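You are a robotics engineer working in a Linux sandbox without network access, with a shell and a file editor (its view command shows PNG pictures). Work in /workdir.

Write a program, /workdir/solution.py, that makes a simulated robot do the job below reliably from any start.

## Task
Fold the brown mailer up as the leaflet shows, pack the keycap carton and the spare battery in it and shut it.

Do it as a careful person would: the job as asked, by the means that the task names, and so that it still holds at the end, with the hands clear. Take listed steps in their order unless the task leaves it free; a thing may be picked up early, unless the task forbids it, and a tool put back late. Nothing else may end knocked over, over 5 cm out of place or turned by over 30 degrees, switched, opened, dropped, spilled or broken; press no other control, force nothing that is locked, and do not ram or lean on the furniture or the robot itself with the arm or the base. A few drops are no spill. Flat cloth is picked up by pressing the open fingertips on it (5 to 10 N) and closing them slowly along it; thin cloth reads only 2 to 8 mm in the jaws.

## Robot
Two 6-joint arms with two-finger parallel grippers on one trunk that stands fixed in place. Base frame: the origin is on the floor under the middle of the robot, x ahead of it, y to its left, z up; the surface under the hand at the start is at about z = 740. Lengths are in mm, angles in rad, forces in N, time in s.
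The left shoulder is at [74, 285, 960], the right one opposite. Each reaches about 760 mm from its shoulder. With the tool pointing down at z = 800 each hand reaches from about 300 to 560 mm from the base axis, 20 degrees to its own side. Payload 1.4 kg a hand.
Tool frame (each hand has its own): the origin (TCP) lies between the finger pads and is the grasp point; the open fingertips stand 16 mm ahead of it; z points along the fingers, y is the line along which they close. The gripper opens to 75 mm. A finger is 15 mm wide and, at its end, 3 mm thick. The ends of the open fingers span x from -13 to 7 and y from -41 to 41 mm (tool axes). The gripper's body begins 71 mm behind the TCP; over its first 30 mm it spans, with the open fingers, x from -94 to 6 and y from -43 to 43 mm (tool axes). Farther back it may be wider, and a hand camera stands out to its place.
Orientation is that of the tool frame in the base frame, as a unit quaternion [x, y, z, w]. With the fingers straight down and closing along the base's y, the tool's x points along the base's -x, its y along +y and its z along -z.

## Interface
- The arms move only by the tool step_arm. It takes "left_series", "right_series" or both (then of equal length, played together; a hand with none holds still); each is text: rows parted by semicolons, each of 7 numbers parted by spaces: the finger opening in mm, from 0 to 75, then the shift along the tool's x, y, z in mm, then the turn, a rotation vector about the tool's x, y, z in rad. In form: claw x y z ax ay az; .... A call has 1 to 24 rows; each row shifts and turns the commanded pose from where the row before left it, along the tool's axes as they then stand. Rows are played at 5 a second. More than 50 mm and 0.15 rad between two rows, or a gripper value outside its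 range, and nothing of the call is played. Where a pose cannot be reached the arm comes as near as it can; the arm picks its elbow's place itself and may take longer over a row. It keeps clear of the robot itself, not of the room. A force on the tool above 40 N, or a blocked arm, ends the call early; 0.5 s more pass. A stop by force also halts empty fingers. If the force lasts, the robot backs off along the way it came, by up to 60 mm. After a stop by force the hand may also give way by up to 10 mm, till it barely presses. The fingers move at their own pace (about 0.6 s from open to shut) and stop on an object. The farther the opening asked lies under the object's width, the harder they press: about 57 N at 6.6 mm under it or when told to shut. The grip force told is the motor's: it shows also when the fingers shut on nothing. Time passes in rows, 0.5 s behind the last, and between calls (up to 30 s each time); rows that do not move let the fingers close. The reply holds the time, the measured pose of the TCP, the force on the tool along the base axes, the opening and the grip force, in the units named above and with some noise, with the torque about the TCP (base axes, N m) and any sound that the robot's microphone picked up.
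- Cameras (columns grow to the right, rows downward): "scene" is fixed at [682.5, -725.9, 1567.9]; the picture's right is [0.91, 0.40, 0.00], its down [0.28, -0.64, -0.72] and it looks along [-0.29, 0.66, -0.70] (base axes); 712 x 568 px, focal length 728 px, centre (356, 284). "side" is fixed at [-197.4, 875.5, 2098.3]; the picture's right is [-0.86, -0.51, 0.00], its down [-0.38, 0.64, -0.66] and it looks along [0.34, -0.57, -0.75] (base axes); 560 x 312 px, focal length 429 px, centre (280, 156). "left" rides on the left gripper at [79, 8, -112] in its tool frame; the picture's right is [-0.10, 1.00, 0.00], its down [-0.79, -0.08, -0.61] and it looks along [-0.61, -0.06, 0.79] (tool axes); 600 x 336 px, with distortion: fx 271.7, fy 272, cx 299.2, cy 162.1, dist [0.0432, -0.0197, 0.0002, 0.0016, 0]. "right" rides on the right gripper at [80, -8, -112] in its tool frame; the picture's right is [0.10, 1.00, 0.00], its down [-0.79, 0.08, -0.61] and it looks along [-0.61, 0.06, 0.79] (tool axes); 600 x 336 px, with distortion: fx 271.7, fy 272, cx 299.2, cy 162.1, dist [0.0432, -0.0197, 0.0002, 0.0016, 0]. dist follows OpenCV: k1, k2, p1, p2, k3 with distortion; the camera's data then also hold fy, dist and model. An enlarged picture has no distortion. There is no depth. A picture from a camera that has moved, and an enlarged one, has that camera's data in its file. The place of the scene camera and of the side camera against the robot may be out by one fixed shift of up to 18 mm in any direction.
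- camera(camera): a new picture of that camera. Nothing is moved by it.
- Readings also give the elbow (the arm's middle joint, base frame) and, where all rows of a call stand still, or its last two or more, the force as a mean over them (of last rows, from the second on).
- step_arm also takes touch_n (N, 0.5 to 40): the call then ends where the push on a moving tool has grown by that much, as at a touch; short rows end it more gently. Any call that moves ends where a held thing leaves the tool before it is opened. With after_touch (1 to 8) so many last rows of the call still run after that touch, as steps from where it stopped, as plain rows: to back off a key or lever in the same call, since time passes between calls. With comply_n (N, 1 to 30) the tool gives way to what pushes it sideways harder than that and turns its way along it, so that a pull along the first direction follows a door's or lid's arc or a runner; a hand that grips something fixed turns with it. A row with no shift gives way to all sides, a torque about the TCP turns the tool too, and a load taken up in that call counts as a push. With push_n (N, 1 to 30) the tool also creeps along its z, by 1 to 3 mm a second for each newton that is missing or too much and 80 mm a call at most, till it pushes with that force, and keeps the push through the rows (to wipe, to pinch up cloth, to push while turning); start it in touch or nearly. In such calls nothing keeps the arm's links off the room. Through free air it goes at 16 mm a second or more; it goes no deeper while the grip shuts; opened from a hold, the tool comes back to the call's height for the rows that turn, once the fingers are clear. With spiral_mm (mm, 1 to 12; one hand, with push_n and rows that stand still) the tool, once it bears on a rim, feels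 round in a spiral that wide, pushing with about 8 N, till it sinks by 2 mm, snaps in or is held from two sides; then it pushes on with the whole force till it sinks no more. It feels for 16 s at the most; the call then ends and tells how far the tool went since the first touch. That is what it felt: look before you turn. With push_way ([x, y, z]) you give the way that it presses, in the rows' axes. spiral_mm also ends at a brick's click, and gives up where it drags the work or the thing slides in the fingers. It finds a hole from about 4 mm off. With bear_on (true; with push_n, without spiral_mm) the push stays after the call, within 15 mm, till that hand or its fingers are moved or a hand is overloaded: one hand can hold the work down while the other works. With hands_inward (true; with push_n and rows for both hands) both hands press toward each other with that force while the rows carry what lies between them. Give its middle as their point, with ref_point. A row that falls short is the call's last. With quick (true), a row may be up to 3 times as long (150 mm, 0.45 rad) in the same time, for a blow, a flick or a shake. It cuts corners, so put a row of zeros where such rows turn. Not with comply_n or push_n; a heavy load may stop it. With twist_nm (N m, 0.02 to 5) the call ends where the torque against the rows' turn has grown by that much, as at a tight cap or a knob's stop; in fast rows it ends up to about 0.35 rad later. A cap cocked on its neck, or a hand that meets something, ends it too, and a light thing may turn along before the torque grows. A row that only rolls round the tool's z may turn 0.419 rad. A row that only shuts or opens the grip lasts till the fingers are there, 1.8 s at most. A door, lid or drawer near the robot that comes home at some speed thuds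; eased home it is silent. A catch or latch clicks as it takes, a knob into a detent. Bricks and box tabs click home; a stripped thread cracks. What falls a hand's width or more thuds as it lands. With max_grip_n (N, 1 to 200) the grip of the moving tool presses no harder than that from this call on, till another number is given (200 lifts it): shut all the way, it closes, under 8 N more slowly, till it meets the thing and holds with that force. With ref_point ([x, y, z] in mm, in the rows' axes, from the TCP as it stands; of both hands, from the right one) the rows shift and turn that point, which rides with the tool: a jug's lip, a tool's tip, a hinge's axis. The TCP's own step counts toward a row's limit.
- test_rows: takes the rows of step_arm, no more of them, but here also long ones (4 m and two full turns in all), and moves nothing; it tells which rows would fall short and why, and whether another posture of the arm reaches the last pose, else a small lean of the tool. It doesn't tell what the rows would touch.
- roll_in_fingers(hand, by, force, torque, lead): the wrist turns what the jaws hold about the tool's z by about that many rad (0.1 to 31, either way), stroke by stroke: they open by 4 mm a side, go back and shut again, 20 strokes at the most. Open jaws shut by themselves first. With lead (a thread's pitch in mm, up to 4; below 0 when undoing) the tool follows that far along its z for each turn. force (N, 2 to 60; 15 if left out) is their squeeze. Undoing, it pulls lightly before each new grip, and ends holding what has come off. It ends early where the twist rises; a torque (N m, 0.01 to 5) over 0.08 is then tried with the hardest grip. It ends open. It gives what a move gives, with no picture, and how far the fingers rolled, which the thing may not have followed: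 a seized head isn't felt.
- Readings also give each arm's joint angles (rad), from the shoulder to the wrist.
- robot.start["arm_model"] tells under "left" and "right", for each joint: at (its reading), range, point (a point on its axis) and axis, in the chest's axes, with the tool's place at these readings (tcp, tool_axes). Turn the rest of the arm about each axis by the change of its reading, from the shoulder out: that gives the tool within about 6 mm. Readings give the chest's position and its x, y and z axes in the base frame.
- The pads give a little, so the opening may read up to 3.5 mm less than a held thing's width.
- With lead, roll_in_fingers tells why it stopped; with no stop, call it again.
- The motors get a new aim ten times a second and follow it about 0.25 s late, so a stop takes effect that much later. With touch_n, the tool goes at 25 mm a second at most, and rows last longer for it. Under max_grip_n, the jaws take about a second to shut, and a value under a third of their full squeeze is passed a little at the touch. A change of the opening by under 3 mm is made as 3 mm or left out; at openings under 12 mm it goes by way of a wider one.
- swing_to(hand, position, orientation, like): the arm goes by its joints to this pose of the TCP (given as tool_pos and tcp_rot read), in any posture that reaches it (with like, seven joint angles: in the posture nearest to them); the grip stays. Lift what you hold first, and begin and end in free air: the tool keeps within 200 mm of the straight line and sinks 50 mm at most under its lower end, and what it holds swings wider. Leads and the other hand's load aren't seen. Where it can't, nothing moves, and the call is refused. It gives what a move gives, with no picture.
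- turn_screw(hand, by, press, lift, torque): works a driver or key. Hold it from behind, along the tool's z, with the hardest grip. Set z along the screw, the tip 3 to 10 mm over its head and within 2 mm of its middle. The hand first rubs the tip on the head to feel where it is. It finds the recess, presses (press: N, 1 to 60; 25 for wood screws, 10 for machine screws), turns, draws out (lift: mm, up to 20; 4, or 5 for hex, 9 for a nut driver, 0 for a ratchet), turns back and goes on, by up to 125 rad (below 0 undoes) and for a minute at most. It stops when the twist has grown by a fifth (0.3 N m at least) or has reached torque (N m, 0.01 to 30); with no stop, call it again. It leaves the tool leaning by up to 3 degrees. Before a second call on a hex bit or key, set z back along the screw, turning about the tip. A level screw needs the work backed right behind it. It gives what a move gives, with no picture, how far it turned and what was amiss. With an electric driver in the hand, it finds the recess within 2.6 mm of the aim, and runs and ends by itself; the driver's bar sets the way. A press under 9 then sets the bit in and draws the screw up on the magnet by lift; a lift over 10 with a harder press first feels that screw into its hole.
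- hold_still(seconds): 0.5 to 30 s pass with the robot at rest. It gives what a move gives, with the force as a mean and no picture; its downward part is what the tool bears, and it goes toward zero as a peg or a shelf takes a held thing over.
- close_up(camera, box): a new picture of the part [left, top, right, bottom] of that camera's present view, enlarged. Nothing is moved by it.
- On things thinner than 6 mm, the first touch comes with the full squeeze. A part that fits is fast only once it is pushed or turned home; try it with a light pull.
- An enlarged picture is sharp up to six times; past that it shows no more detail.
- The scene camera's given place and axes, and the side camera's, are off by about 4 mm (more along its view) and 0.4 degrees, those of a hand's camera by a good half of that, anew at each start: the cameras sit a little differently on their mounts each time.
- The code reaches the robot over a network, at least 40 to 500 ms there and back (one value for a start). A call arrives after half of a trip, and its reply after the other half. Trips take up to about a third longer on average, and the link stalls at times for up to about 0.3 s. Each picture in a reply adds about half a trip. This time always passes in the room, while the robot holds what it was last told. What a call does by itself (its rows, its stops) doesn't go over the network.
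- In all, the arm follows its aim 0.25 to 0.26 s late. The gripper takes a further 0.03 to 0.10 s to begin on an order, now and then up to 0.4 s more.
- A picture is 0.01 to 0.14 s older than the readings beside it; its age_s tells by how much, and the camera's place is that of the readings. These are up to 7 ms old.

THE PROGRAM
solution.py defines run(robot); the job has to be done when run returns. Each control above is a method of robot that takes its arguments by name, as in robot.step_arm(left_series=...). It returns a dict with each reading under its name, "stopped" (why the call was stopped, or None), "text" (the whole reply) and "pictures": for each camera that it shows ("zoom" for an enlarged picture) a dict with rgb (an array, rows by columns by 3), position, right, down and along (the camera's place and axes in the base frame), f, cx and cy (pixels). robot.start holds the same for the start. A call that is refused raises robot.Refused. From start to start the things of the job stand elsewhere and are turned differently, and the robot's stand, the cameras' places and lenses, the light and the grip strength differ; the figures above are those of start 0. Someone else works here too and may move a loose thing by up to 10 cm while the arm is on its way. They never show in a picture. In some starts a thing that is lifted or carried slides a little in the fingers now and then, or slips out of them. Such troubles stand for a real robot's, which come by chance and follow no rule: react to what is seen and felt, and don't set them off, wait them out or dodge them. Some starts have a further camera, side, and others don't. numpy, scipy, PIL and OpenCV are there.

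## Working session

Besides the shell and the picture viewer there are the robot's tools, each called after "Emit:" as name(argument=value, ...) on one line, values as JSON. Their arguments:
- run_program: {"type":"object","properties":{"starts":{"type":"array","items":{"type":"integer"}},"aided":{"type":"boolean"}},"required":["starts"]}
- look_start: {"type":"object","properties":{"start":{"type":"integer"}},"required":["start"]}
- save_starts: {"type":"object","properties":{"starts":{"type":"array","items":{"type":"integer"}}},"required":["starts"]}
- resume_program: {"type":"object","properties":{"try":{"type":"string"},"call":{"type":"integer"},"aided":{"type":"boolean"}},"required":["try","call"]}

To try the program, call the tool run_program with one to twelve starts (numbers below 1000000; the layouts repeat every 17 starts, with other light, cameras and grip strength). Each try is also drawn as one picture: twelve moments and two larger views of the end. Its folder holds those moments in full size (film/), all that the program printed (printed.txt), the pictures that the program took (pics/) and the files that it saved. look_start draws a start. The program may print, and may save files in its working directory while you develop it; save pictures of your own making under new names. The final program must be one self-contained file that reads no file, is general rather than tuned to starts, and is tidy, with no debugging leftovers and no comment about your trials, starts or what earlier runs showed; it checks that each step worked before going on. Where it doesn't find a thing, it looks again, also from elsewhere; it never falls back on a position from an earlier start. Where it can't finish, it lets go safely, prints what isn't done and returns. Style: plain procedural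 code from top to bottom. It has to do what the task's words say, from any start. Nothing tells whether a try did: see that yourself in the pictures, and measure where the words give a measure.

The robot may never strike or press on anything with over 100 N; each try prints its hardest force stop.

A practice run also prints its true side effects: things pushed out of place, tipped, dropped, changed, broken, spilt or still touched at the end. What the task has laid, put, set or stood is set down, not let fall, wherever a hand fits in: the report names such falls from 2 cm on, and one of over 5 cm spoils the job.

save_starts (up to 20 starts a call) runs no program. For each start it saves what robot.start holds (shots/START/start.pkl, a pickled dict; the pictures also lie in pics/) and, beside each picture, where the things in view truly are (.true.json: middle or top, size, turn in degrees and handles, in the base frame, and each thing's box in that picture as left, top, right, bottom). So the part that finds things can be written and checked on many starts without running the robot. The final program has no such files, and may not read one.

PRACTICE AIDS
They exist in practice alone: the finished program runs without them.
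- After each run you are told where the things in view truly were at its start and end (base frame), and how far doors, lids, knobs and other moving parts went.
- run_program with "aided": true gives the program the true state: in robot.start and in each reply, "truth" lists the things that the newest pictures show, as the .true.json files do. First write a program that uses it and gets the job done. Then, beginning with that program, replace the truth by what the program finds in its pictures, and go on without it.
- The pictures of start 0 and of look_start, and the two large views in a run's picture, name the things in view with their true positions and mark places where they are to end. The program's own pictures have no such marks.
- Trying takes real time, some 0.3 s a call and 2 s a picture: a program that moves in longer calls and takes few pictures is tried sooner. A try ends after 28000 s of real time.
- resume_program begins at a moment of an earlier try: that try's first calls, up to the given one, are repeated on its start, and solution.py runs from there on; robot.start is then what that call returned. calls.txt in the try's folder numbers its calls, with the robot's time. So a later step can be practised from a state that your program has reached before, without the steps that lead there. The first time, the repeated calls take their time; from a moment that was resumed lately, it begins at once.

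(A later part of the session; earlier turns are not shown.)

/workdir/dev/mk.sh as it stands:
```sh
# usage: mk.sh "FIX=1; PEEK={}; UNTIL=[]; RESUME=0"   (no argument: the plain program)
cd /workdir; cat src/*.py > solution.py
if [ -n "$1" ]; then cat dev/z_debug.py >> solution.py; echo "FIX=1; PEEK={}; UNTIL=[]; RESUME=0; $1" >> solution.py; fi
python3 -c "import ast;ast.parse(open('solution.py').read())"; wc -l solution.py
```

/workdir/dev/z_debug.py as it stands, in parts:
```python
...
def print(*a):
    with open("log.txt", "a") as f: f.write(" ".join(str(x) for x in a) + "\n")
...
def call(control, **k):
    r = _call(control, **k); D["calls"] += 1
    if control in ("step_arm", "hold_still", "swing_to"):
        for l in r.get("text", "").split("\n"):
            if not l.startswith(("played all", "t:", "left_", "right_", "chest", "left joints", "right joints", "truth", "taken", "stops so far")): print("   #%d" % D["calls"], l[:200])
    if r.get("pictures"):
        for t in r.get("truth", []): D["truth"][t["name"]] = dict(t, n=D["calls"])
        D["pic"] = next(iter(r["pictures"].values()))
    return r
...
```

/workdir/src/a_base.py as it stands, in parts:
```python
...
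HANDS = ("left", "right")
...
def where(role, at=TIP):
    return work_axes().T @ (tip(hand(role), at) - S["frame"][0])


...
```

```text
truly, at the end (base frame, mm): brown mailer middle [377.0, 0.0, 741.0], turned -90.0 degrees; keycap carton middle [384.0, -16.0, 751.0], turned 90.0 degrees; brown mailer inside top [381.0, 0.0, 743.0], turned -90.0 degrees; spare battery middle [381.0, 53.0, 752.0], turned 1.0 degrees; brown mailer right wall top middle [377.0, -86.0, 803.0], turned to 88.9 degrees (shut 90.0, open 0.0); brown mailer left wall top middle [377.0, 85.0, 802.0], turned to 90.7 degrees (shut 90.0, open 0.0); brown mailer right lid wing middle [378.0, -78.0, 778.0], turned to 89.5 degrees (shut 90.0, open 0.0); brown mailer left lid wing middle [378.0, 76.0, 778.0], turned to 91.1 degrees (shut 90.0, open 0.0); brown mailer right outer wall middle [377.0, -89.0, 772.0], turned to 89.5 degrees (shut 90.0, open 0.0); brown mailer left outer wall middle [377.0, 88.0, 772.0], turned to 89.5 degrees (shut 90.0, open 0.0); brown mailer left front ear middle [346.0, 85.0, 771.0], turned to 89.5 degrees (shut 90.0, open 0.0); brown mailer right inner wall middle [377.0, -82.0, 773.0], turned to 90.4 degrees (shut 90.0, open 0.0); brown mailer left inner wall middle [377.0, 81.0, 772.0], turned to 88.6 degrees (shut 90.0, open 0.0); brown mailer right front ear middle [346.0, -85.0, 771.0], turned to 89.5 degrees (shut 90.0, open 0.0); brown mailer right back ear middle [407.0, -85.0, 770.0], turned to 89.5 degrees (shut 90.0, open 0.0); brown mailer left back ear middle [406.0, 85.0, 770.0], turned to 89.5 degrees (shut 90.0, open 0.0)
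truly, parts that move: brown mailer right lid wing turns from 90 (shut) to 0 (open) degrees: 0 at the start, -0.1 to 156.9 on the way, 89.5 at the end; brown mailer right back ear turns from 90 (shut) to 0 (open) degrees: 0 at the start, -24.6 to 155.3 on the way, 89.5 at the end; brown mailer lid turns from 90 (shut) to 0 (open) degrees: -0 at the start, -41.2 to 91.5 on the way, 91.5 at the end; brown mailer back wall turns from 90 (shut) to 0 (open) degrees: -0 at the start, -0 to 145.3 on the way, 91.1 at the end; brown mailer right outer wall turns from 90 (shut) to 0 (open) degrees: -0 at the start, -0 to 90.5 on the way, 89.5 at the end; brown mailer right wall top turns from 90 (shut) to 0 (open) degrees: -0 at the start, -0.2 to 92.9 on the way, 88.9 at the end; brown mailer right inner wall turns from 90 (shut) to 0 (open) degrees: -0 at the start, -0 to 112.3 on the way, 90.4 at the end; brown mailer tuck flap turns from 90 (shut) to 0 (open) degrees: -0 at the start, -1.2 to 127.8 on the way, 88.1 at the end
The mailer is folded, packed and shut.

start 37: the program ran to its end; ended at 732 s after 404 calls; force stops 1, the hardest at 40 N; side effects: none; picture: runs/100_start37/film.png
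truly, at the start (base frame, mm): brown mailer middle [421.0, -114.0, 741.0], turned -165.0 degrees; keycap carton middle [299.0, -404.0, 748.0], turned 76.0 degrees; brown mailer inside top [422.0, -118.0, 743.0], turned -165.0 degrees; spare battery middle [291.0, 126.0, 749.0], turned 150.0 degrees; brown mailer right front ear middle [295.0, -61.0, 741.0], turned to -0.0 degrees (shut 90.0, open 0.0); brown mailer front wall middle [400.0, -33.0, 741.0], turned to 0.0 degrees (shut 90.0, open 0.0); brown mailer right lid wing middle [367.0, -302.0, 741.0], turned to 0.0 degrees (shut 90.0, open 0.0); brown mailer right back ear middle [337.0, -222.0, 741.0], turned to 0.0 degrees (shut 90.0, open 0.0); brown mailer right outer wall middle [306.0, -144.0, 741.0], turned to -0.0 degrees (shut 90.0, open 0.0); brown mailer right wall top middle [273.0, -153.0, 741.0], turned to 0.0 degrees (shut 90.0, open 0.0); brown mailer lid middle [463.0, -276.0, 741.0], turned to -0.0 degrees (shut 90.0, open 0.0); brown mailer right inner wall middle [241.0, -161.0, 741.0], turned to 0.0 degrees (shut 90.0, open 0.0); brown mailer back wall middle [442.0, -196.0, 741.0], turned to -0.0 degrees (shut 90.0, open 0.0); brown mailer tuck flap middle [483.0, -353.0, 741.0], turned to -0.0 degrees (shut 90.0, open 0.0); brown mailer left front ear middle [505.0, -6.0, 741.0], turned to -0.0 degrees (shut 90.0, open 0.0); brown mailer left lid wing middle [559.0, -251.0, 741.0], turned to 0.0 degrees (shut 90.0, open 0.0)
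truly, at the end (base frame, mm): brown mailer middle [385.0, 2.0, 741.0], turned -94.0 degrees; keycap carton middle [386.0, -20.0, 751.0], turned -95.0 degrees; brown mailer inside top [389.0, 1.0, 743.0], turned -94.0 degrees; spare battery middle [393.0, 53.0, 752.0], turned 178.0 degrees; brown mailer left wall top middle [391.0, 87.0, 803.0], turned to 89.1 degrees (shut 90.0, open 0.0); brown mailer right wall top middle [378.0, -83.0, 803.0], turned to 84.6 degrees (shut 90.0, open 0.0); brown mailer left lid wing middle [392.0, 79.0, 778.0], turned to 89.2 degrees (shut 90.0, open 0.0); brown mailer right lid wing middle [380.0, -76.0, 778.0], turned to 89.0 degrees (shut 90.0, open 0.0); brown mailer left outer wall middle [392.0, 90.0, 772.0], turned to 89.5 degrees (shut 90.0, open 0.0); brown mailer right outer wall middle [378.0, -87.0, 772.0], turned to 89.6 degrees (shut 90.0, open 0.0); brown mailer left front ear middle [361.0, 89.0, 771.0], turned to 89.5 degrees (shut 90.0, open 0.0); brown mailer left inner wall middle [391.0, 83.0, 773.0], turned to 90.2 degrees (shut 90.0, open 0.0); brown mailer right inner wall middle [378.0, -80.0, 773.0], turned to 94.7 degrees (shut 90.0, open 0.0); brown mailer right front ear middle [348.0, -81.0, 771.0], turned to 89.5 degrees (shut 90.0, open 0.0); brown mailer right back ear middle [408.0, -86.0, 770.0], turned to 89.5 degrees (shut 90.0, open 0.0); brown mailer left back ear middle [421.0, 84.0, 770.0], turned to 89.5 degrees (shut 90.0, open 0.0)
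truly, parts that move: brown mailer right front ear turns from 90 (shut) to 0 (open) degrees: -0 at the start, -24.8 to 163.8 on the way, 89.5 at the end; brown mailer front wall turns from 90 (shut) to 0 (open) degrees: 0 at the start, -0.5 to 145.3 on the way, 89.4 at the end; brown mailer right lid wing turns from 90 (shut) to 0 (open) degrees: 0 at the start, 0 to 156.1 on the way, 89 at the end; brown mailer right back ear turns from 90 (shut) to 0 (open) degrees: 0 at the start, -27.9 to 155.7 on the way, 89.5 at the end; brown mailer right outer wall turns from 90 (shut) to 0 (open) degrees: -0 at the start, -0.1 to 90.5 on the way, 89.6 at the end; brown mailer right wall top turns from 90 (shut) to 0 (open) degrees: 0 at the start, -0.2 to 93.9 on the way, 84.6 at the end; brown mailer lid turns from 90 (shut) to 0 (open) degrees: -0 at the start, -46.4 to 91.5 on the way, 91.5 at the end; brown mailer right inner wall turns from 90 (shut) to 0 (open) degrees: 0 at the start, 0 to 111.2 on the way, 94.7 at the end
sliding the mailer: stopped in row 19 (left hand): the force on the tool passed its limit at 40 N (the readings are from after the stop); the commanded pose is now the measured one
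The mailer is folded, packed and shut.

start 38: the program ran to its end; ended at 659 s after 366 calls; force stops 0; side effects: none; picture: runs/100_start38/film.png
truly, at the start (base frame, mm): brown mailer middle [448.0, 54.0, 741.0], turned -148.0 degrees; keycap carton middle [401.0, -377.0, 748.0], turned 19.0 degrees; brown mailer inside top [451.0, 51.0, 743.0], turned -148.0 degrees; spare battery middle [323.0, 326.0, 749.0], turned -125.0 degrees; brown mailer right inner wall middle [291.0, -45.0, 741.0], turned to 0.0 degrees (shut 90.0, open 0.0); brown mailer right wall top middle [319.0, -28.0, 741.0], turned to 0.0 degrees (shut 90.0, open 0.0); brown mailer right front ear middle [312.0, 66.0, 741.0], turned to -0.0 degrees (shut 90.0, open 0.0); brown mailer front wall middle [404.0, 125.0, 741.0], turned to 0.0 degrees (shut 90.0, open 0.0); brown mailer right outer wall middle [348.0, -9.0, 741.0], turned to -0.0 degrees (shut 90.0, open 0.0); brown mailer right back ear middle [401.0, -74.0, 741.0], turned to 0.0 degrees (shut 90.0, open 0.0); brown mailer right lid wing middle [454.0, -141.0, 741.0], turned to 0.0 degrees (shut 90.0, open 0.0); brown mailer left front ear middle [496.0, 182.0, 741.0], turned to -0.0 degrees (shut 90.0, open 0.0); brown mailer back wall middle [494.0, -17.0, 741.0], turned to -0.0 degrees (shut 90.0, open 0.0); brown mailer left outer wall middle [549.0, 118.0, 741.0], turned to -0.0 degrees (shut 90.0, open 0.0); brown mailer lid middle [538.0, -88.0, 741.0], turned to -0.0 degrees (shut 90.0, open 0.0); brown mailer left wall top middle [578.0, 136.0, 741.0], turned to 0.0 degrees (shut 90.0, open 0.0)
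truly, at the end (base frame, mm): brown mailer middle [383.0, 0.0, 741.0], turned -94.0 degrees; keycap carton middle [384.0, -17.0, 751.0], turned 86.0 degrees; brown mailer inside top [387.0, 0.0, 743.0], turned -94.0 degrees; spare battery middle [383.0, 53.0, 752.0], turned 178.0 degrees; brown mailer right wall top middle [377.0, -85.0, 803.0], turned to 85.3 degrees (shut 90.0, open 0.0); brown mailer left wall top middle [388.0, 85.0, 803.0], turned to 86.8 degrees (shut 90.0, open 0.0); brown mailer right lid wing middle [379.0, -76.0, 778.0], turned to 90.7 degrees (shut 90.0, open 0.0); brown mailer right outer wall middle [377.0, -88.0, 772.0], turned to 89.6 degrees (shut 90.0, open 0.0); brown mailer right inner wall middle [377.0, -81.0, 773.0], turned to 94.0 degrees (shut 90.0, open 0.0); brown mailer left front ear middle [358.0, 87.0, 771.0], turned to 89.5 degrees (shut 90.0, open 0.0); brown mailer left lid wing middle [389.0, 77.0, 778.0], turned to 90.0 degrees (shut 90.0, open 0.0); brown mailer right front ear middle [347.0, -83.0, 771.0], turned to 89.5 degrees (shut 90.0, open 0.0); brown mailer left outer wall middle [389.0, 89.0, 772.0], turned to 89.6 degrees (shut 90.0, open 0.0); brown mailer left inner wall middle [388.0, 82.0, 773.0], turned to 92.5 degrees (shut 90.0, open 0.0); brown mailer right back ear middle [407.0, -87.0, 770.0], turned to 89.5 degrees (shut 90.0, open 0.0); brown mailer left back ear middle [418.0, 83.0, 770.0], turned to 89.5 degrees (shut 90.0, open 0.0)
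truly, parts that move: brown mailer right inner wall turns from 90 (shut) to 0 (open) degrees: 0 at the start, 0 to 110.4 on the way, 94 at the end; brown mailer right wall top turns from 90 (shut) to 0 (open) degrees: 0 at the start, -0.3 to 92.3 on the way, 85.3 at the end; brown mailer right front ear turns from 90 (shut) to 0 (open) degrees: -0 at the start, -25.7 to 164.4 on the way, 89.5 at the end; brown mailer front wall turns from 90 (shut) to 0 (open) degrees: 0 at the start, 0 to 145.7 on the way, 89.4 at the end; brown mailer right outer wall turns from 90 (shut) to 0 (open) degrees: -0 at the start, -0.1 to 90.5 on the way, 89.6 at the end; brown mailer right back ear turns from 90 (shut) to 0 (open) degrees: 0 at the start, -23.9 to 154.6 on the way, 89.5 at the end; brown mailer right lid wing turns from 90 (shut) to 0 (open) degrees: 0 at the start, -0.1 to 159.2 on the way, 90.7 at the end; brown mailer left front ear turns from 90 (shut) to 0 (open) degrees: -0 at the start, -25.7 to 163.3 on the way, 89.5 at the end
fold the back wall: the lid's edge slipped off the finger
The mailer is folded, packed and shut.

start 39: the program ran to its end; ended at 862 s after 471 calls; force stops 0; side effects: none; picture: runs/100_start39/film.png
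truly, at the start (base frame, mm): brown mailer middle [495.0, 5.0, 741.0], turned 118.0 degrees; keycap carton middle [457.0, -424.0, 748.0], turned -98.0 degrees; brown mailer inside top [491.0, 3.0, 743.0], turned 118.0 degrees; spare battery middle [529.0, 231.0, 749.0], turned -106.0 degrees; test card middle [130.0, 590.0, 850.0], turned 3.0 degrees; brown mailer right inner wall middle [407.0, 169.0, 741.0], turned to 0.0 degrees (shut 90.0, open 0.0); brown mailer right wall top middle [423.0, 140.0, 741.0], turned to 0.0 degrees (shut 90.0, open 0.0); bench screwdriver middle [110.0, 820.0, 865.0], turned 12.0 degrees; brown mailer left lid wing middle [394.0, -162.0, 741.0], turned to 0.0 degrees (shut 90.0, open 0.0); brown mailer right outer wall middle [439.0, 110.0, 741.0], turned to -0.0 degrees (shut 90.0, open 0.0)
truly, at the end (base frame, mm): brown mailer middle [380.0, -4.0, 741.0], turned -88.0 degrees; keycap carton middle [384.0, -24.0, 751.0], turned 92.0 degrees; brown mailer inside top [384.0, -4.0, 743.0], turned -88.0 degrees; spare battery middle [379.0, 46.0, 752.0], turned -177.0 degrees; brown mailer right wall top middle [383.0, -89.0, 803.0], turned to 82.3 degrees (shut 90.0, open 0.0); brown mailer left wall top middle [378.0, 81.0, 803.0], turned to 86.3 degrees (shut 90.0, open 0.0); brown mailer left lid wing middle [379.0, 74.0, 778.0], turned to 89.0 degrees (shut 90.0, open 0.0); brown mailer right lid wing middle [384.0, -81.0, 778.0], turned to 89.7 degrees (shut 90.0, open 0.0); brown mailer right outer wall middle [383.0, -92.0, 772.0], turned to 89.6 degrees (shut 90.0, open 0.0); brown mailer left outer wall middle [378.0, 85.0, 772.0], turned to 89.6 degrees (shut 90.0, open 0.0); brown mailer left front ear middle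 [347.0, 80.0, 771.0], turned to 89.5 degrees (shut 90.0, open 0.0); brown mailer right inner wall middle [383.0, -85.0, 773.0], turned to 96.9 degrees (shut 90.0, open 0.0); brown mailer left inner wall middle [378.0, 77.0, 773.0], turned to 93.0 degrees (shut 90.0, open 0.0); brown mailer right front ear middle [353.0, -90.0, 771.0], turned to 89.5 degrees (shut 90.0, open 0.0); brown mailer right back ear middle [413.0, -88.0, 770.0], turned to 89.5 degrees (shut 90.0, open 0.0); brown mailer left back ear middle [407.0, 82.0, 770.0], turned to 89.5 degrees (shut 90.0, open 0.0)
truly, parts that move: brown mailer right inner wall turns from 90 (shut) to 0 (open) degrees: 0 at the start, 0 to 112 on the way, 96.9 at the end; brown mailer right wall top turns from 90 (shut) to 0 (open) degrees: 0 at the start, -0.4 to 90.8 on the way, 82.3 at the end; brown mailer left lid wing turns from 90 (shut) to 0 (open) degrees: 0 at the start, -0.1 to 157.1 on the way, 89 at the end; brown mailer right outer wall turns from 90 (shut) to 0 (open) degrees: -0 at the start, -1.1 to 90.5 on the way, 89.6 at the end; brown mailer tuck flap turns from 90 (shut) to 0 (open) degrees: -0 at the start, -1.2 to 129.3 on the way, 88.1 at the end; brown mailer left back ear turns from 90 (shut) to 0 (open) degrees: 0 at the start, -23.1 to 153.9 on the way, 89.5 at the end; brown mailer lid turns from 90 (shut) to 0 (open) degrees: -0 at the start, -39.1 to 91.5 on the way, 91.5 at the end; brown mailer right front ear turns from 90 (shut) to 0 (open) degrees: -0 at the start, -26 to 156.6 on the way, 89.5 at the end
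The mailer is folded, packed and shut.

start 40: the program ran to its end; ended at 562 s after 244 calls; force stops 3, the hardest at 43 N; side effects: none; picture: runs/100_start40/film.png
truly, at the start (base frame, mm): brown mailer middle [442.0, -81.0, 741.0], turned -104.0 degrees; keycap carton middle [518.0, -314.0, 748.0], turned -151.0 degrees; brown mailer inside top [446.0, -82.0, 743.0], turned -104.0 degrees; spare battery middle [382.0, 221.0, 749.0], turned -62.0 degrees; brown mailer left front ear middle [388.0, 45.0, 741.0], turned to -0.0 degrees (shut 90.0, open 0.0); brown mailer front wall middle [360.0, -60.0, 741.0], turned to 0.0 degrees (shut 90.0, open 0.0); brown mailer left outer wall middle [471.0, 35.0, 741.0], turned to -0.0 degrees (shut 90.0, open 0.0); brown mailer left wall top middle [479.0, 68.0, 741.0], turned to 0.0 degrees (shut 90.0, open 0.0); brown mailer left inner wall middle [487.0, 100.0, 741.0], turned to 0.0 degrees (shut 90.0, open 0.0); brown mailer right front ear middle [335.0, -166.0, 741.0], turned to -0.0 degrees (shut 90.0, open 0.0); brown mailer left back ear middle [549.0, 5.0, 741.0], turned to 0.0 degrees (shut 90.0, open 0.0); brown mailer right outer wall middle [413.0, -196.0, 741.0], turned to -0.0 degrees (shut 90.0, open 0.0); brown mailer back wall middle [524.0, -101.0, 741.0], turned to -0.0 degrees (shut 90.0, open 0.0); brown mailer right wall top middle [405.0, -229.0, 741.0], turned to 0.0 degrees (shut 90.0, open 0.0); brown mailer right inner wall middle [397.0, -261.0, 741.0], turned to 0.0 degrees (shut 90.0, open 0.0); brown mailer right back ear middle [496.0, -206.0, 741.0], turned to 0.0 degrees (shut 90.0, open 0.0)
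truly, at the end (base frame, mm): brown mailer middle [386.0, -5.0, 741.0], turned -92.0 degrees; keycap carton middle [518.0, -314.0, 748.0], turned -151.0 degrees; brown mailer inside top [390.0, -5.0, 743.0], turned -92.0 degrees; spare battery middle [375.0, 325.0, 749.0], turned -1.0 degrees; brown mailer right inner wall middle [381.0, -153.0, 801.0], turned to 1.3 degrees (shut 90.0, open 0.0); brown mailer right lid wing middle [470.0, -107.0, 848.0], turned to 0.8 degrees (shut 90.0, open 0.0); brown mailer left lid wing middle [476.0, 92.0, 848.0], turned to 0.1 degrees (shut 90.0, open 0.0); brown mailer right front ear middle [351.0, -85.0, 772.0], turned to 98.9 degrees (shut 90.0, open 0.0); brown mailer right wall top middle [381.0, -150.0, 768.0], turned to 62.1 degrees (shut 90.0, open 0.0); brown mailer left front ear middle [356.0, 78.0, 772.0], turned to 97.4 degrees (shut 90.0, open 0.0); brown mailer right back ear middle [418.0, -90.0, 774.0], turned to 91.5 degrees (shut 90.0, open 0.0); brown mailer left back ear middle [423.0, 78.0, 774.0], turned to 92.1 degrees (shut 90.0, open 0.0); brown mailer right outer wall middle [382.0, -122.0, 753.0], turned to 21.7 degrees (shut 90.0, open 0.0); brown mailer left outer wall middle [389.0, 114.0, 742.0], turned to 0.5 degrees (shut 90.0, open 0.0); brown mailer left wall top middle [390.0, 148.0, 742.0], turned to -0.1 degrees (shut 90.0, open 0.0); brown mailer lid middle [473.0, -8.0, 848.0], turned to -21.3 degrees (shut 90.0, open 0.0)
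truly, parts that move: brown mailer left front ear turns from 90 (shut) to 0 (open) degrees: -0 at the start, -24.6 to 167.8 on the way, 97.4 at the end; brown mailer front wall turns from 90 (shut) to 0 (open) degrees: 0 at the start, 0 to 145.3 on the way, 86.7 at the end; brown mailer left outer wall turns from 90 (shut) to 0 (open) degrees: -0 at the start, -0.2 to 0.7 on the way, 0.5 at the end; brown mailer left wall top turns from 90 (shut) to 0 (open) degrees: 0 at the start, -0.2 to 0 on the way, -0.1 at the end; brown mailer left inner wall turns from 90 (shut) to 0 (open) degrees: 0 at the start, 0 to 0.2 on the way, 0.1 at the end; brown mailer right front ear turns from 90 (shut) to 0 (open) degrees: -0 at the start, -24.6 to 169.6 on the way, 98.9 at the end; brown mailer left back ear turns from 90 (shut) to 0 (open) degrees: 0 at the start, -29.8 to 159.3 on the way, 92.1 at the end; brown mailer right outer wall turns from 90 (shut) to 0 (open) degrees: -0 at the start, -0.3 to 85.6 on the way, 21.7 at the end
fold the back wall: the lid's edge slipped off the finger
lock the side wall: stopped in row 21 (right hand): the force on the tool passed its limit at 42 N (the readings are from after the stop); the commanded pose is now the measured one
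lock the side wall: stopped in row 21 (right hand): the force on the tool passed its limit at 40 N (the readings are from after the stop); the commanded pose is now the measured one
lock the side wall: stopped in row 21 (right hand): the force on the tool passed its limit at 43 N (the readings are from after the stop); the commanded pose is now the measured one
Stopped: could not lock the side wall. Not done: the side walls, packing, shutting the lid.

start 41: the program ran to its end; ended at 763 s after 393 calls; force stops 1, the hardest at 40 N; side effects: none; picture: runs/100_start41/film.png
truly, at the start (base frame, mm): brown mailer middle [460.0, 38.0, 741.0], turned -42.0 degrees; keycap carton middle [408.0, -300.0, 748.0], turned -119.0 degrees; brown mailer inside top [462.0, 41.0, 743.0], turned -42.0 degrees; spare battery middle [399.0, 402.0, 749.0], turned 17.0 degrees; brown mailer left inner wall middle [322.0, 163.0, 741.0], turned to 0.0 degrees (shut 90.0, open 0.0); brown mailer left wall top middle [347.0, 141.0, 741.0], turned to 0.0 degrees (shut 90.0, open 0.0); brown mailer left outer wall middle [372.0, 118.0, 741.0], turned to -0.0 degrees (shut 90.0, open 0.0); brown mailer left front ear middle [323.0, 50.0, 741.0], turned to -0.0 degrees (shut 90.0, open 0.0); brown mailer front wall middle [403.0, -24.0, 741.0], turned to 0.0 degrees (shut 90.0, open 0.0); brown mailer left back ear middle [435.0, 172.0, 741.0], turned to 0.0 degrees (shut 90.0, open 0.0); brown mailer right front ear middle [484.0, -97.0, 741.0], turned to -0.0 degrees (shut 90.0, open 0.0); brown mailer left lid wing middle [499.0, 229.0, 741.0], turned to 0.0 degrees (shut 90.0, open 0.0); brown mailer back wall middle [517.0, 100.0, 741.0], turned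 to -0.0 degrees (shut 90.0, open 0.0); brown mailer right outer wall middle [548.0, -42.0, 741.0], turned to -0.0 degrees (shut 90.0, open 0.0); brown mailer lid middle [572.0, 162.0, 741.0], turned to -0.0 degrees (shut 90.0, open 0.0); brown mailer right wall top middle [573.0, -65.0, 741.0], turned to 0.0 degrees (shut 90.0, open 0.0)
truly, at the end (base frame, mm): brown mailer middle [379.0, 2.0, 741.0], turned -91.0 degrees; keycap carton middle [382.0, -18.0, 751.0], turned -92.0 degrees; brown mailer inside top [383.0, 2.0, 743.0], turned -91.0 degrees; brown mailer left wall top middle [380.0, 88.0, 803.0], turned to 87.6 degrees (shut 90.0, open 0.0); brown mailer right wall top middle [378.0, -83.0, 803.0], turned to 88.2 degrees (shut 90.0, open 0.0); brown mailer left lid wing middle [381.0, 79.0, 778.0], turned to 90.6 degrees (shut 90.0, open 0.0); brown mailer left front ear middle [350.0, 88.0, 771.0], turned to 89.5 degrees (shut 90.0, open 0.0); brown mailer left outer wall middle [380.0, 91.0, 772.0], turned to 89.5 degrees (shut 90.0, open 0.0); brown mailer right front ear middle [347.0, -82.0, 771.0], turned to 89.5 degrees (shut 90.0, open 0.0); brown mailer right lid wing middle [379.0, -74.0, 778.0], turned to 90.4 degrees (shut 90.0, open 0.0); brown mailer left inner wall middle [380.0, 84.0, 773.0], turned to 91.7 degrees (shut 90.0, open 0.0); brown mailer right outer wall middle [378.0, -86.0, 772.0], turned to 89.5 degrees (shut 90.0, open 0.0); brown mailer right inner wall middle [378.0, -79.0, 773.0], turned to 91.1 degrees (shut 90.0, open 0.0); brown mailer left back ear middle [410.0, 87.0, 770.0], turned to 89.5 degrees (shut 90.0, open 0.0); brown mailer right back ear middle [408.0, -83.0, 770.0], turned to 89.5 degrees (shut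 90.0, open 0.0); brown mailer lid middle [380.0, 2.0, 800.0], turned to 91.4 degrees (shut 90.0, open 0.0)
truly, parts that move: brown mailer left inner wall turns from 90 (shut) to 0 (open) degrees: 0 at the start, -0.1 to 111.5 on the way, 91.7 at the end; brown mailer left wall top turns from 90 (shut) to 0 (open) degrees: 0 at the start, -0.2 to 98 on the way, 87.6 at the end; brown mailer left outer wall turns from 90 (shut) to 0 (open) degrees: -0 at the start, -0.2 to 90 on the way, 89.5 at the end; brown mailer left front ear turns from 90 (shut) to 0 (open) degrees: -0 at the start, -27.2 to 165 on the way, 89.5 at the end; brown mailer front wall turns from 90 (shut) to 0 (open) degrees: 0 at the start, -0.3 to 146.2 on the way, 89.3 at the end; brown mailer left back ear turns from 90 (shut) to 0 (open) degrees: 0 at the start, -27.9 to 152.6 on the way, 89.5 at the end; brown mailer right front ear turns from 90 (shut) to 0 (open) degrees: -0 at the start, -27.2 to 163.7 on the way, 89.5 at the end; brown mailer left lid wing turns from 90 (shut) to 0 (open) degrees: 0 at the start, -0.1 to 158.4 on the way, 90.6 at the end
sliding the mailer: stopped in row 8 (right hand): the force on the tool passed its limit at 40 N (the readings are from after the stop); the commanded pose is now the measured one
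The mailer is folded, packed and shut.

start 42: the program ran to its end; ended at 760 s after 354 calls; force stops 1, the hardest at 40 N; side effects: none; picture: runs/100_start42/film.png
truly, at the start (base frame, mm): brown mailer middle [402.0, -9.0, 741.0], turned -105.0 degrees; keycap carton middle [391.0, -317.0, 748.0], turned 59.0 degrees; brown mailer inside top [406.0, -10.0, 743.0], turned -105.0 degrees; spare battery middle [389.0, 332.0, 749.0], turned -72.0 degrees; brown mailer left front ear middle [350.0, 117.0, 741.0], turned to -0.0 degrees (shut 90.0, open 0.0); brown mailer left wall top middle [441.0, 139.0, 741.0], turned to 0.0 degrees (shut 90.0, open 0.0); brown mailer left inner wall middle [450.0, 171.0, 741.0], turned to 0.0 degrees (shut 90.0, open 0.0); brown mailer left outer wall middle [433.0, 106.0, 741.0], turned to -0.0 degrees (shut 90.0, open 0.0); brown mailer right front ear middle [294.0, -93.0, 741.0], turned to -0.0 degrees (shut 90.0, open 0.0); brown mailer right outer wall middle [372.0, -124.0, 741.0], turned to -0.0 degrees (shut 90.0, open 0.0); brown mailer right wall top middle [363.0, -157.0, 741.0], turned to 0.0 degrees (shut 90.0, open 0.0); brown mailer right inner wall middle [355.0, -189.0, 741.0], turned to 0.0 degrees (shut 90.0, open 0.0); brown mailer front wall middle [321.0, 13.0, 741.0], turned to 0.0 degrees (shut 90.0, open 0.0); brown mailer right back ear middle [455.0, -135.0, 741.0], turned to 0.0 degrees (shut 90.0, open 0.0); brown mailer left back ear middle [511.0, 75.0, 741.0], turned to 0.0 degrees (shut 90.0, open 0.0); brown mailer back wall middle [484.0, -30.0, 741.0], turned to -0.0 degrees (shut 90.0, open 0.0)
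truly, at the end (base frame, mm): brown mailer middle [378.0, 6.0, 741.0], turned -95.0 degrees; keycap carton middle [382.0, -8.0, 751.0], turned 84.0 degrees; brown mailer inside top [382.0, 6.0, 743.0], turned -95.0 degrees; spare battery middle [380.0, 61.0, 752.0], turned -5.0 degrees; brown mailer right wall top middle [370.0, -79.0, 802.0], turned to 90.7 degrees (shut 90.0, open 0.0); brown mailer left wall top middle [385.0, 91.0, 803.0], turned to 87.1 degrees (shut 90.0, open 0.0); brown mailer right lid wing middle [372.0, -70.0, 778.0], turned to 90.9 degrees (shut 90.0, open 0.0); brown mailer left lid wing middle [385.0, 82.0, 778.0], turned to 91.2 degrees (shut 90.0, open 0.0); brown mailer right outer wall middle [370.0, -82.0, 772.0], turned to 89.5 degrees (shut 90.0, open 0.0); brown mailer left front ear middle [355.0, 94.0, 771.0], turned to 89.5 degrees (shut 90.0, open 0.0); brown mailer left outer wall middle [385.0, 95.0, 772.0], turned to 89.5 degrees (shut 90.0, open 0.0); brown mailer right inner wall middle [370.0, -75.0, 772.0], turned to 88.7 degrees (shut 90.0, open 0.0); brown mailer left inner wall middle [385.0, 87.0, 773.0], turned to 92.2 degrees (shut 90.0, open 0.0); brown mailer right front ear middle [340.0, -76.0, 771.0], turned to 89.5 degrees (shut 90.0, open 0.0); brown mailer left back ear middle [415.0, 88.0, 770.0], turned to 89.5 degrees (shut 90.0, open 0.0); brown mailer lid middle [378.0, 6.0, 800.0], turned to 91.3 degrees (shut 90.0, open 0.0)
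truly, parts that move: brown mailer left front ear turns from 90 (shut) to 0 (open) degrees: -0 at the start, -24.1 to 163.4 on the way, 89.5 at the end; brown mailer left wall top turns from 90 (shut) to 0 (open) degrees: 0 at the start, -0.2 to 99 on the way, 87.1 at the end; brown mailer left inner wall turns from 90 (shut) to 0 (open) degrees: 0 at the start, 0 to 111.1 on the way, 92.2 at the end; brown mailer left outer wall turns from 90 (shut) to 0 (open) degrees: -0 at the start, -0 to 90.4 on the way, 89.5 at the end; brown mailer right front ear turns from 90 (shut) to 0 (open) degrees: -0 at the start, -24.1 to 167.7 on the way, 89.5 at the end; brown mailer right outer wall turns from 90 (shut) to 0 (open) degrees: -0 at the start, -0.2 to 90.5 on the way, 89.5 at the end; brown mailer right wall top turns from 90 (shut) to 0 (open) degrees: 0 at the start, -0.2 to 95.7 on the way, 90.7 at the end; brown mailer right inner wall turns from 90 (shut) to 0 (open) degrees: 0 at the start, 0 to 107.3 on the way, 88.7 at the end
sliding the mailer: stopped in row 20 (left hand): the force on the tool passed its limit at 40 N (the readings are from after the stop); the commanded pose is now the measured one
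fold the back wall: the lid's edge slipped off the finger
The mailer is folded, packed and shut.

start 43: the program ran to its end; ended at 667 s after 279 calls; force stops 3, the hardest at 40 N; side effects: none; picture: runs/100_start43/film.png
truly, at the start (base frame, mm): brown mailer middle [355.0, -53.0, 741.0], turned -68.0 degrees; keycap carton middle [447.0, -461.0, 748.0], turned 133.0 degrees; brown mailer inside top [359.0, -52.0, 743.0], turned -68.0 degrees; spare battery middle [586.0, 277.0, 749.0], turned -61.0 degrees; brown mailer right front ear middle [318.0, -185.0, 741.0], turned to -0.0 degrees (shut 90.0, open 0.0); test card middle [80.0, 540.0, 850.0], turned 3.0 degrees; brown mailer front wall middle [277.0, -84.0, 741.0], turned to 0.0 degrees (shut 90.0, open 0.0); brown mailer right outer wall middle [399.0, -164.0, 741.0], turned to -0.0 degrees (shut 90.0, open 0.0); brown mailer right wall top middle [412.0, -195.0, 741.0], turned to 0.0 degrees (shut 90.0, open 0.0); brown mailer right inner wall middle [424.0, -226.0, 741.0], turned to 0.0 degrees (shut 90.0, open 0.0); brown mailer right back ear middle [473.0, -123.0, 741.0], turned to 0.0 degrees (shut 90.0, open 0.0); brown mailer left front ear middle [238.0, 17.0, 741.0], turned to -0.0 degrees (shut 90.0, open 0.0); brown mailer back wall middle [434.0, -22.0, 741.0], turned to -0.0 degrees (shut 90.0, open 0.0); brown mailer left outer wall middle [311.0, 57.0, 741.0], turned to -0.0 degrees (shut 90.0, open 0.0); brown mailer left wall top middle [299.0, 89.0, 741.0], turned to 0.0 degrees (shut 90.0, open 0.0); brown mailer left back ear middle [392.0, 79.0, 741.0], turned to 0.0 degrees (shut 90.0, open 0.0)
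truly, at the end (base frame, mm): brown mailer middle [393.0, 0.0, 741.0], turned -79.0 degrees; keycap carton middle [447.0, -461.0, 748.0], turned 133.0 degrees; brown mailer inside top [396.0, 1.0, 743.0], turned -79.0 degrees; spare battery middle [586.0, 277.0, 749.0], turned -61.0 degrees; brown mailer right inner wall middle [411.0, -95.0, 806.0], turned to 73.9 degrees (shut 90.0, open 0.0); brown mailer right wall top middle [417.0, -123.0, 793.0], turned to 34.6 degrees (shut 90.0, open 0.0); brown mailer left lid wing middle [462.0, 115.0, 848.0], turned to 0.1 degrees (shut 90.0, open 0.0); brown mailer right front ear middle [370.0, -92.0, 776.0], turned to 87.5 degrees (shut 90.0, open 0.0); brown mailer left front ear middle [338.0, 74.0, 776.0], turned to 95.1 degrees (shut 90.0, open 0.0); brown mailer right lid wing middle [500.0, -80.0, 848.0], turned to 0.8 degrees (shut 90.0, open 0.0); brown mailer right outer wall middle [413.0, -105.0, 766.0], turned to 52.5 degrees (shut 90.0, open 0.0); brown mailer left back ear middle [411.0, 90.0, 774.0], turned to 91.4 degrees (shut 90.0, open 0.0); brown mailer right back ear middle [444.0, -76.0, 774.0], turned to 89.5 degrees (shut 90.0, open 0.0); brown mailer left outer wall middle [369.0, 117.0, 742.0], turned to 0.6 degrees (shut 90.0, open 0.0); brown mailer left wall top middle [363.0, 150.0, 742.0], turned to -0.1 degrees (shut 90.0, open 0.0); brown mailer lid middle [481.0, 18.0, 847.0], turned to -20.5 degrees (shut 90.0, open 0.0)
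truly, parts that move: brown mailer right front ear turns from 90 (shut) to 0 (open) degrees: -0 at the start, -8.5 to 159.1 on the way, 87.5 at the end; brown mailer front wall turns from 90 (shut) to 0 (open) degrees: 0 at the start, 0 to 138.9 on the way, 73.5 at the end; brown mailer right outer wall turns from 90 (shut) to 0 (open) degrees: -0 at the start, -0.1 to 92.3 on the way, 52.5 at the end; brown mailer right wall top turns from 90 (shut) to 0 (open) degrees: 0 at the start, -0.2 to 66.6 on the way, 34.6 at the end; brown mailer right inner wall turns from 90 (shut) to 0 (open) degrees: 0 at the start, 0 to 123.8 on the way, 73.9 at the end; brown mailer right back ear turns from 90 (shut) to 0 (open) degrees: 0 at the start, -28.6 to 154.3 on the way, 89.5 at the end; brown mailer left front ear turns from 90 (shut) to 0 (open) degrees: -0 at the start, -8.5 to 159.1 on the way, 95.1 at the end; brown mailer back wall turns from 90 (shut) to 0 (open) degrees: -0 at the start, -0 to 147.2 on the way, 80.8 at the end
fold the front wall: stopped in row 7 (left hand): the force on the tool passed its limit at 40 N (the readings are from after the stop); the commanded pose is now the measured one
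fold the ears: stopped in row 7 (left hand): the force on the tool passed its limit at 40 N (the readings are from after the stop); the commanded pose is now the measured one
fold the ears: stopped in row 7 (left hand): the force on the tool passed its limit at 40 N (the readings are from after the stop); the commanded pose is now the measured one
Stopped: could not lock the side wall. Not done: the side walls, packing, shutting the lid.
```

View /workdir/runs/100_start40/film.png

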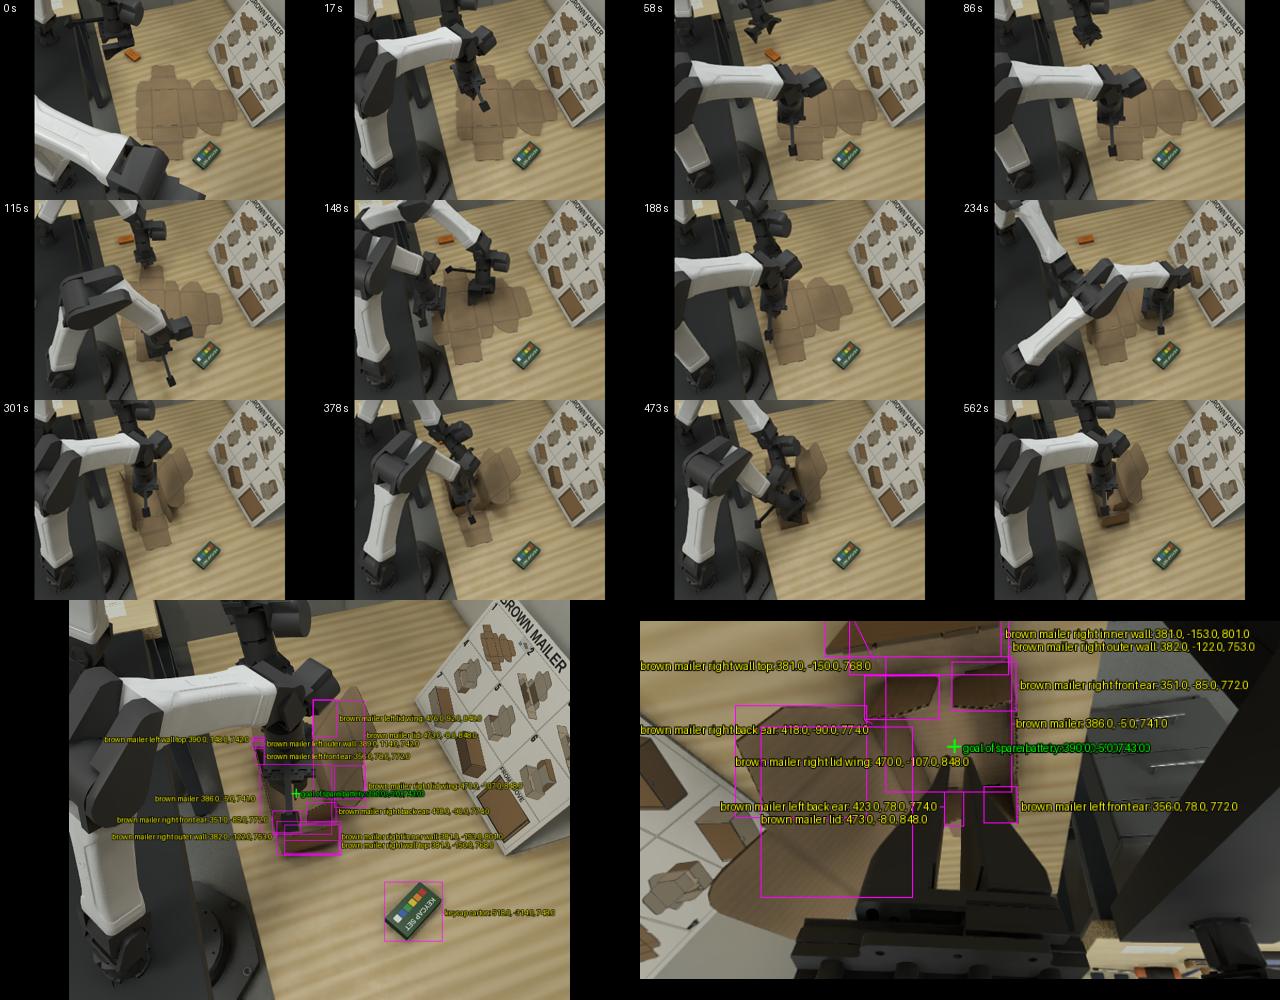

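```bash
cd /workdir; ls runs/100_start40 runs/100_start40/pics | tr '\n' ' ' | cut -c1-900; echo; for s in 40 43; do echo; awk '{printf "%s:%s%s ", $1, substr($4,1,4), (NF>4?"!":"")}' runs/100_start$s/calls.txt | tr -d '.' | sed 's/:step//g' | cut -c1-100; done; tail -3 runs/100_start40/calls.txt
```

```text
runs/100_start40: calls.txt film film.png pics printed.txt solution.py  runs/100_start40/pics: 000_left.json 000_left.png 000_right.json 000_right.png 000_scene.json 000_scene.png 000_side.json 000_side.png 002_left.json 002_left.png 003_right.json 003_right.png 004_scene.json 004_scene.png 006_left.json 006_left.png 007_right.json 007_right.png 010_left.json 010_left.png 011_right.json 011_right.png 013_left.json 013_left.png 014_right.json 014_right.png 016_scene.json 016_scene.png 018_left.json 018_left.png 019_right.json 019_right.png 022_left.json 022_left.png 023_right.json 023_right.png 025_left.json 025_left.png 026_right.json 026_right.png 029_left.json 029_left.png 030_right.json 030_right.png 036_left.json 036_left.png 053_left.json 053_left.png 057_left.json 057_left.png 058_right.json 058_right.png 059_zoom.json 059_zoom.png 060_left.json 060_left.png 061_right.json 061_righ


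1 2:came 3:came 4:came 5 6:came 7:came 8 9:came 10:came 11 12:came 13:came 14:came 15 16:came 17:cam

1 2:came 3:came 4:came 5 6:came 7:came 8 9:came 10:came 11 12:came 13:came 14:came 15 16:came 17:cam
242 555.8 s close_up
243 560.5 s step_arm
244 562.1 s step_arm
```

```bash
cd /workdir && bash dev/mk.sh 'FIX=0; PEEK=dict(lift_side_flap=("work",), roll_side_wall=("work","scene"), lock_side_wall=("work","scene")); UNTIL=["battery pack"]' && python3 - <<'E'
s=open('/workdir/dev/z_debug.py').read()
if 'STOPAT' not in s:
    s=s.replace('''    if r.get("pictures"):''','''    if r.get("stopped") and "force" in r["stopped"]:
        print("   STOPAT", [f.name + ":%d" % f.lineno for f in traceback.extract_stack()[:-1] if f.name not in ("move", "play", "send", "g", "run", "achieve", "<module>", "swing")][-3:], *[(h[0], np.array(r[h + "_contact_force"]).round(), where(h).round(), r[h + "_grip_width"]) for h in HANDS])
    if r.get("pictures"):''',1)
    open('/workdir/dev/z_debug.py','w').write(s)
E
bash dev/mk.sh 'FIX=0; PEEK=dict(lift_side_flap=("work",), roll_side_wall=("work","scene"), lock_side_wall=("work","scene")); UNTIL=["battery pack"]'
```

```text
1947 solution.py
1949 solution.py
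```

Emit:
run_program(starts=[40,43], aided=true)

```text
start 40: the program ran to its end; ended at 537 s after 273 calls; force stops 1, the hardest at 40 N; side effects: none; picture: runs/101_start40/film.png
truly, at the start (base frame, mm): brown mailer middle [442.0, -81.0, 741.0], turned -104.0 degrees; keycap carton middle [518.0, -314.0, 748.0], turned -151.0 degrees; brown mailer inside top [446.0, -82.0, 743.0], turned -104.0 degrees; spare battery middle [382.0, 221.0, 749.0], turned -62.0 degrees; brown mailer left front ear middle [388.0, 45.0, 741.0], turned to -0.0 degrees (shut 90.0, open 0.0); brown mailer front wall middle [360.0, -60.0, 741.0], turned to 0.0 degrees (shut 90.0, open 0.0); brown mailer left outer wall middle [471.0, 35.0, 741.0], turned to -0.0 degrees (shut 90.0, open 0.0); brown mailer left wall top middle [479.0, 68.0, 741.0], turned to 0.0 degrees (shut 90.0, open 0.0); brown mailer left inner wall middle [487.0, 100.0, 741.0], turned to 0.0 degrees (shut 90.0, open 0.0); brown mailer right front ear middle [335.0, -166.0, 741.0], turned to -0.0 degrees (shut 90.0, open 0.0); brown mailer left back ear middle [549.0, 5.0, 741.0], turned to 0.0 degrees (shut 90.0, open 0.0); brown mailer right outer wall middle [413.0, -196.0, 741.0], turned to -0.0 degrees (shut 90.0, open 0.0); brown mailer back wall middle [524.0, -101.0, 741.0], turned to -0.0 degrees (shut 90.0, open 0.0); brown mailer right wall top middle [405.0, -229.0, 741.0], turned to 0.0 degrees (shut 90.0, open 0.0); brown mailer right inner wall middle [397.0, -261.0, 741.0], turned to 0.0 degrees (shut 90.0, open 0.0); brown mailer right back ear middle [496.0, -206.0, 741.0], turned to 0.0 degrees (shut 90.0, open 0.0)
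truly, at the end (base frame, mm): brown mailer middle [387.0, -7.0, 741.0], turned -92.0 degrees; keycap carton middle [518.0, -314.0, 748.0], turned -151.0 degrees; brown mailer inside top [391.0, -7.0, 743.0], turned -92.0 degrees; spare battery middle [374.0, 323.0, 749.0], turned -1.0 degrees; brown mailer right wall top middle [384.0, -92.0, 802.0], turned to 90.9 degrees (shut 90.0, open 0.0); brown mailer left wall top middle [389.0, 78.0, 803.0], turned to 87.1 degrees (shut 90.0, open 0.0); brown mailer right lid wing middle [460.0, -109.0, 851.0], turned to 0.8 degrees (shut 90.0, open 0.0); brown mailer left lid wing middle [466.0, 90.0, 851.0], turned to 0.0 degrees (shut 90.0, open 0.0); brown mailer right outer wall middle [384.0, -95.0, 772.0], turned to 89.5 degrees (shut 90.0, open 0.0); brown mailer left front ear middle [359.0, 79.0, 771.0], turned to 89.5 degrees (shut 90.0, open 0.0); brown mailer right front ear middle [353.0, -91.0, 771.0], turned to 89.5 degrees (shut 90.0, open 0.0); brown mailer right inner wall middle [384.0, -88.0, 772.0], turned to 88.4 degrees (shut 90.0, open 0.0); brown mailer left outer wall middle [389.0, 82.0, 772.0], turned to 89.5 degrees (shut 90.0, open 0.0); brown mailer left inner wall middle [389.0, 75.0, 773.0], turned to 92.2 degrees (shut 90.0, open 0.0); brown mailer left back ear middle [420.0, 77.0, 771.0], turned to 89.5 degrees (shut 90.0, open 0.0); brown mailer lid middle [463.0, -9.0, 850.0], turned to -23.7 degrees (shut 90.0, open 0.0)
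truly, parts that move: brown mailer left front ear turns from 90 (shut) to 0 (open) degrees: -0 at the start, -26.4 to 162.9 on the way, 89.5 at the end; brown mailer front wall turns from 90 (shut) to 0 (open) degrees: 0 at the start, 0 to 145.9 on the way, 89.4 at the end; brown mailer left outer wall turns from 90 (shut) to 0 (open) degrees: -0 at the start, -0.2 to 90.5 on the way, 89.5 at the end; brown mailer left wall top turns from 90 (shut) to 0 (open) degrees: 0 at the start, -0.2 to 98.9 on the way, 87.1 at the end; brown mailer left inner wall turns from 90 (shut) to 0 (open) degrees: 0 at the start, 0 to 107.3 on the way, 92.2 at the end; brown mailer right front ear turns from 90 (shut) to 0 (open) degrees: -0 at the start, -26.4 to 168.8 on the way, 89.5 at the end; brown mailer left back ear turns from 90 (shut) to 0 (open) degrees: 0 at the start, -44.3 to 159.3 on the way, 89.5 at the end; brown mailer right outer wall turns from 90 (shut) to 0 (open) degrees: -0 at the start, -0.2 to 90.5 on the way, 89.5 at the end

start 43: the program ran to its end; ended at 507 s after 265 calls; force stops 0; side effects: none; picture: runs/101_start43/film.png
truly, at the start (base frame, mm): brown mailer middle [355.0, -53.0, 741.0], turned -68.0 degrees; keycap carton middle [447.0, -461.0, 748.0], turned 133.0 degrees; brown mailer inside top [359.0, -52.0, 743.0], turned -68.0 degrees; spare battery middle [586.0, 277.0, 749.0], turned -61.0 degrees; brown mailer right front ear middle [318.0, -185.0, 741.0], turned to -0.0 degrees (shut 90.0, open 0.0); test card middle [80.0, 540.0, 850.0], turned 3.0 degrees; brown mailer front wall middle [277.0, -84.0, 741.0], turned to 0.0 degrees (shut 90.0, open 0.0); brown mailer right outer wall middle [399.0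, -164.0, 741.0], turned to -0.0 degrees (shut 90.0, open 0.0); brown mailer right wall top middle [412.0, -195.0, 741.0], turned to 0.0 degrees (shut 90.0, open 0.0); brown mailer right inner wall middle [424.0, -226.0, 741.0], turned to 0.0 degrees (shut 90.0, open 0.0); brown mailer right back ear middle [473.0, -123.0, 741.0], turned to 0.0 degrees (shut 90.0, open 0.0); brown mailer left front ear middle [238.0, 17.0, 741.0], turned to -0.0 degrees (shut 90.0, open 0.0); brown mailer back wall middle [434.0, -22.0, 741.0], turned to -0.0 degrees (shut 90.0, open 0.0); brown mailer left outer wall middle [311.0, 57.0, 741.0], turned to -0.0 degrees (shut 90.0, open 0.0); brown mailer left wall top middle [299.0, 89.0, 741.0], turned to 0.0 degrees (shut 90.0, open 0.0); brown mailer left back ear middle [392.0, 79.0, 741.0], turned to 0.0 degrees (shut 90.0, open 0.0)
truly, at the end (base frame, mm): brown mailer middle [374.0, 3.0, 741.0], turned -89.0 degrees; keycap carton middle [447.0, -461.0, 748.0], turned 133.0 degrees; brown mailer inside top [378.0, 3.0, 743.0], turned -89.0 degrees; spare battery middle [586.0, 277.0, 749.0], turned -61.0 degrees; brown mailer right lid wing middle [451.0, -95.0, 851.0], turned to 1.0 degrees (shut 90.0, open 0.0); brown mailer left lid wing middle [448.0, 103.0, 851.0], turned to 0.0 degrees (shut 90.0, open 0.0); brown mailer right wall top middle [376.0, -82.0, 803.0], turned to 89.6 degrees (shut 90.0, open 0.0); brown mailer left wall top middle [373.0, 88.0, 803.0], turned to 89.4 degrees (shut 90.0, open 0.0); brown mailer right outer wall middle [376.0, -86.0, 772.0], turned to 89.5 degrees (shut 90.0, open 0.0); brown mailer left outer wall middle [373.0, 91.0, 772.0], turned to 89.5 degrees (shut 90.0, open 0.0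); brown mailer right inner wall middle [376.0, -79.0, 773.0], turned to 89.8 degrees (shut 90.0, open 0.0); brown mailer left inner wall middle [373.0, 84.0, 773.0], turned to 89.9 degrees (shut 90.0, open 0.0); brown mailer left front ear middle [342.0, 88.0, 771.0], turned to 89.5 degrees (shut 90.0, open 0.0); brown mailer right front ear middle [345.0, -83.0, 771.0], turned to 89.5 degrees (shut 90.0, open 0.0); brown mailer right back ear middle [406.0, -82.0, 771.0], turned to 89.5 degrees (shut 90.0, open 0.0); brown mailer left back ear middle [404.0, 88.0, 771.0], turned to 89.5 degrees (shut 90.0, open 0.0)
truly, parts that move: brown mailer right front ear turns from 90 (shut) to 0 (open) degrees: -0 at the start, -22.7 to 162.3 on the way, 89.5 at the end; brown mailer front wall turns from 90 (shut) to 0 (open) degrees: 0 at the start, 0 to 144.6 on the way, 89.3 at the end; brown mailer right outer wall turns from 90 (shut) to 0 (open) degrees: -0 at the start, -0.1 to 90.6 on the way, 89.5 at the end; brown mailer right wall top turns from 90 (shut) to 0 (open) degrees: 0 at the start, -0.2 to 92 on the way, 89.6 at the end; brown mailer right inner wall turns from 90 (shut) to 0 (open) degrees: 0 at the start, 0 to 111.5 on the way, 89.8 at the end; brown mailer right back ear turns from 90 (shut) to 0 (open) degrees: 0 at the start, -27.9 to 159.7 on the way, 89.5 at the end; brown mailer left front ear turns from 90 (shut) to 0 (open) degrees: -0 at the start, -22.7 to 163.4 on the way, 89.5 at the end; brown mailer back wall turns from 90 (shut) to 0 (open) degrees: -0 at the start, -0 to 146.9 on the way, 89.3 at the end
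```

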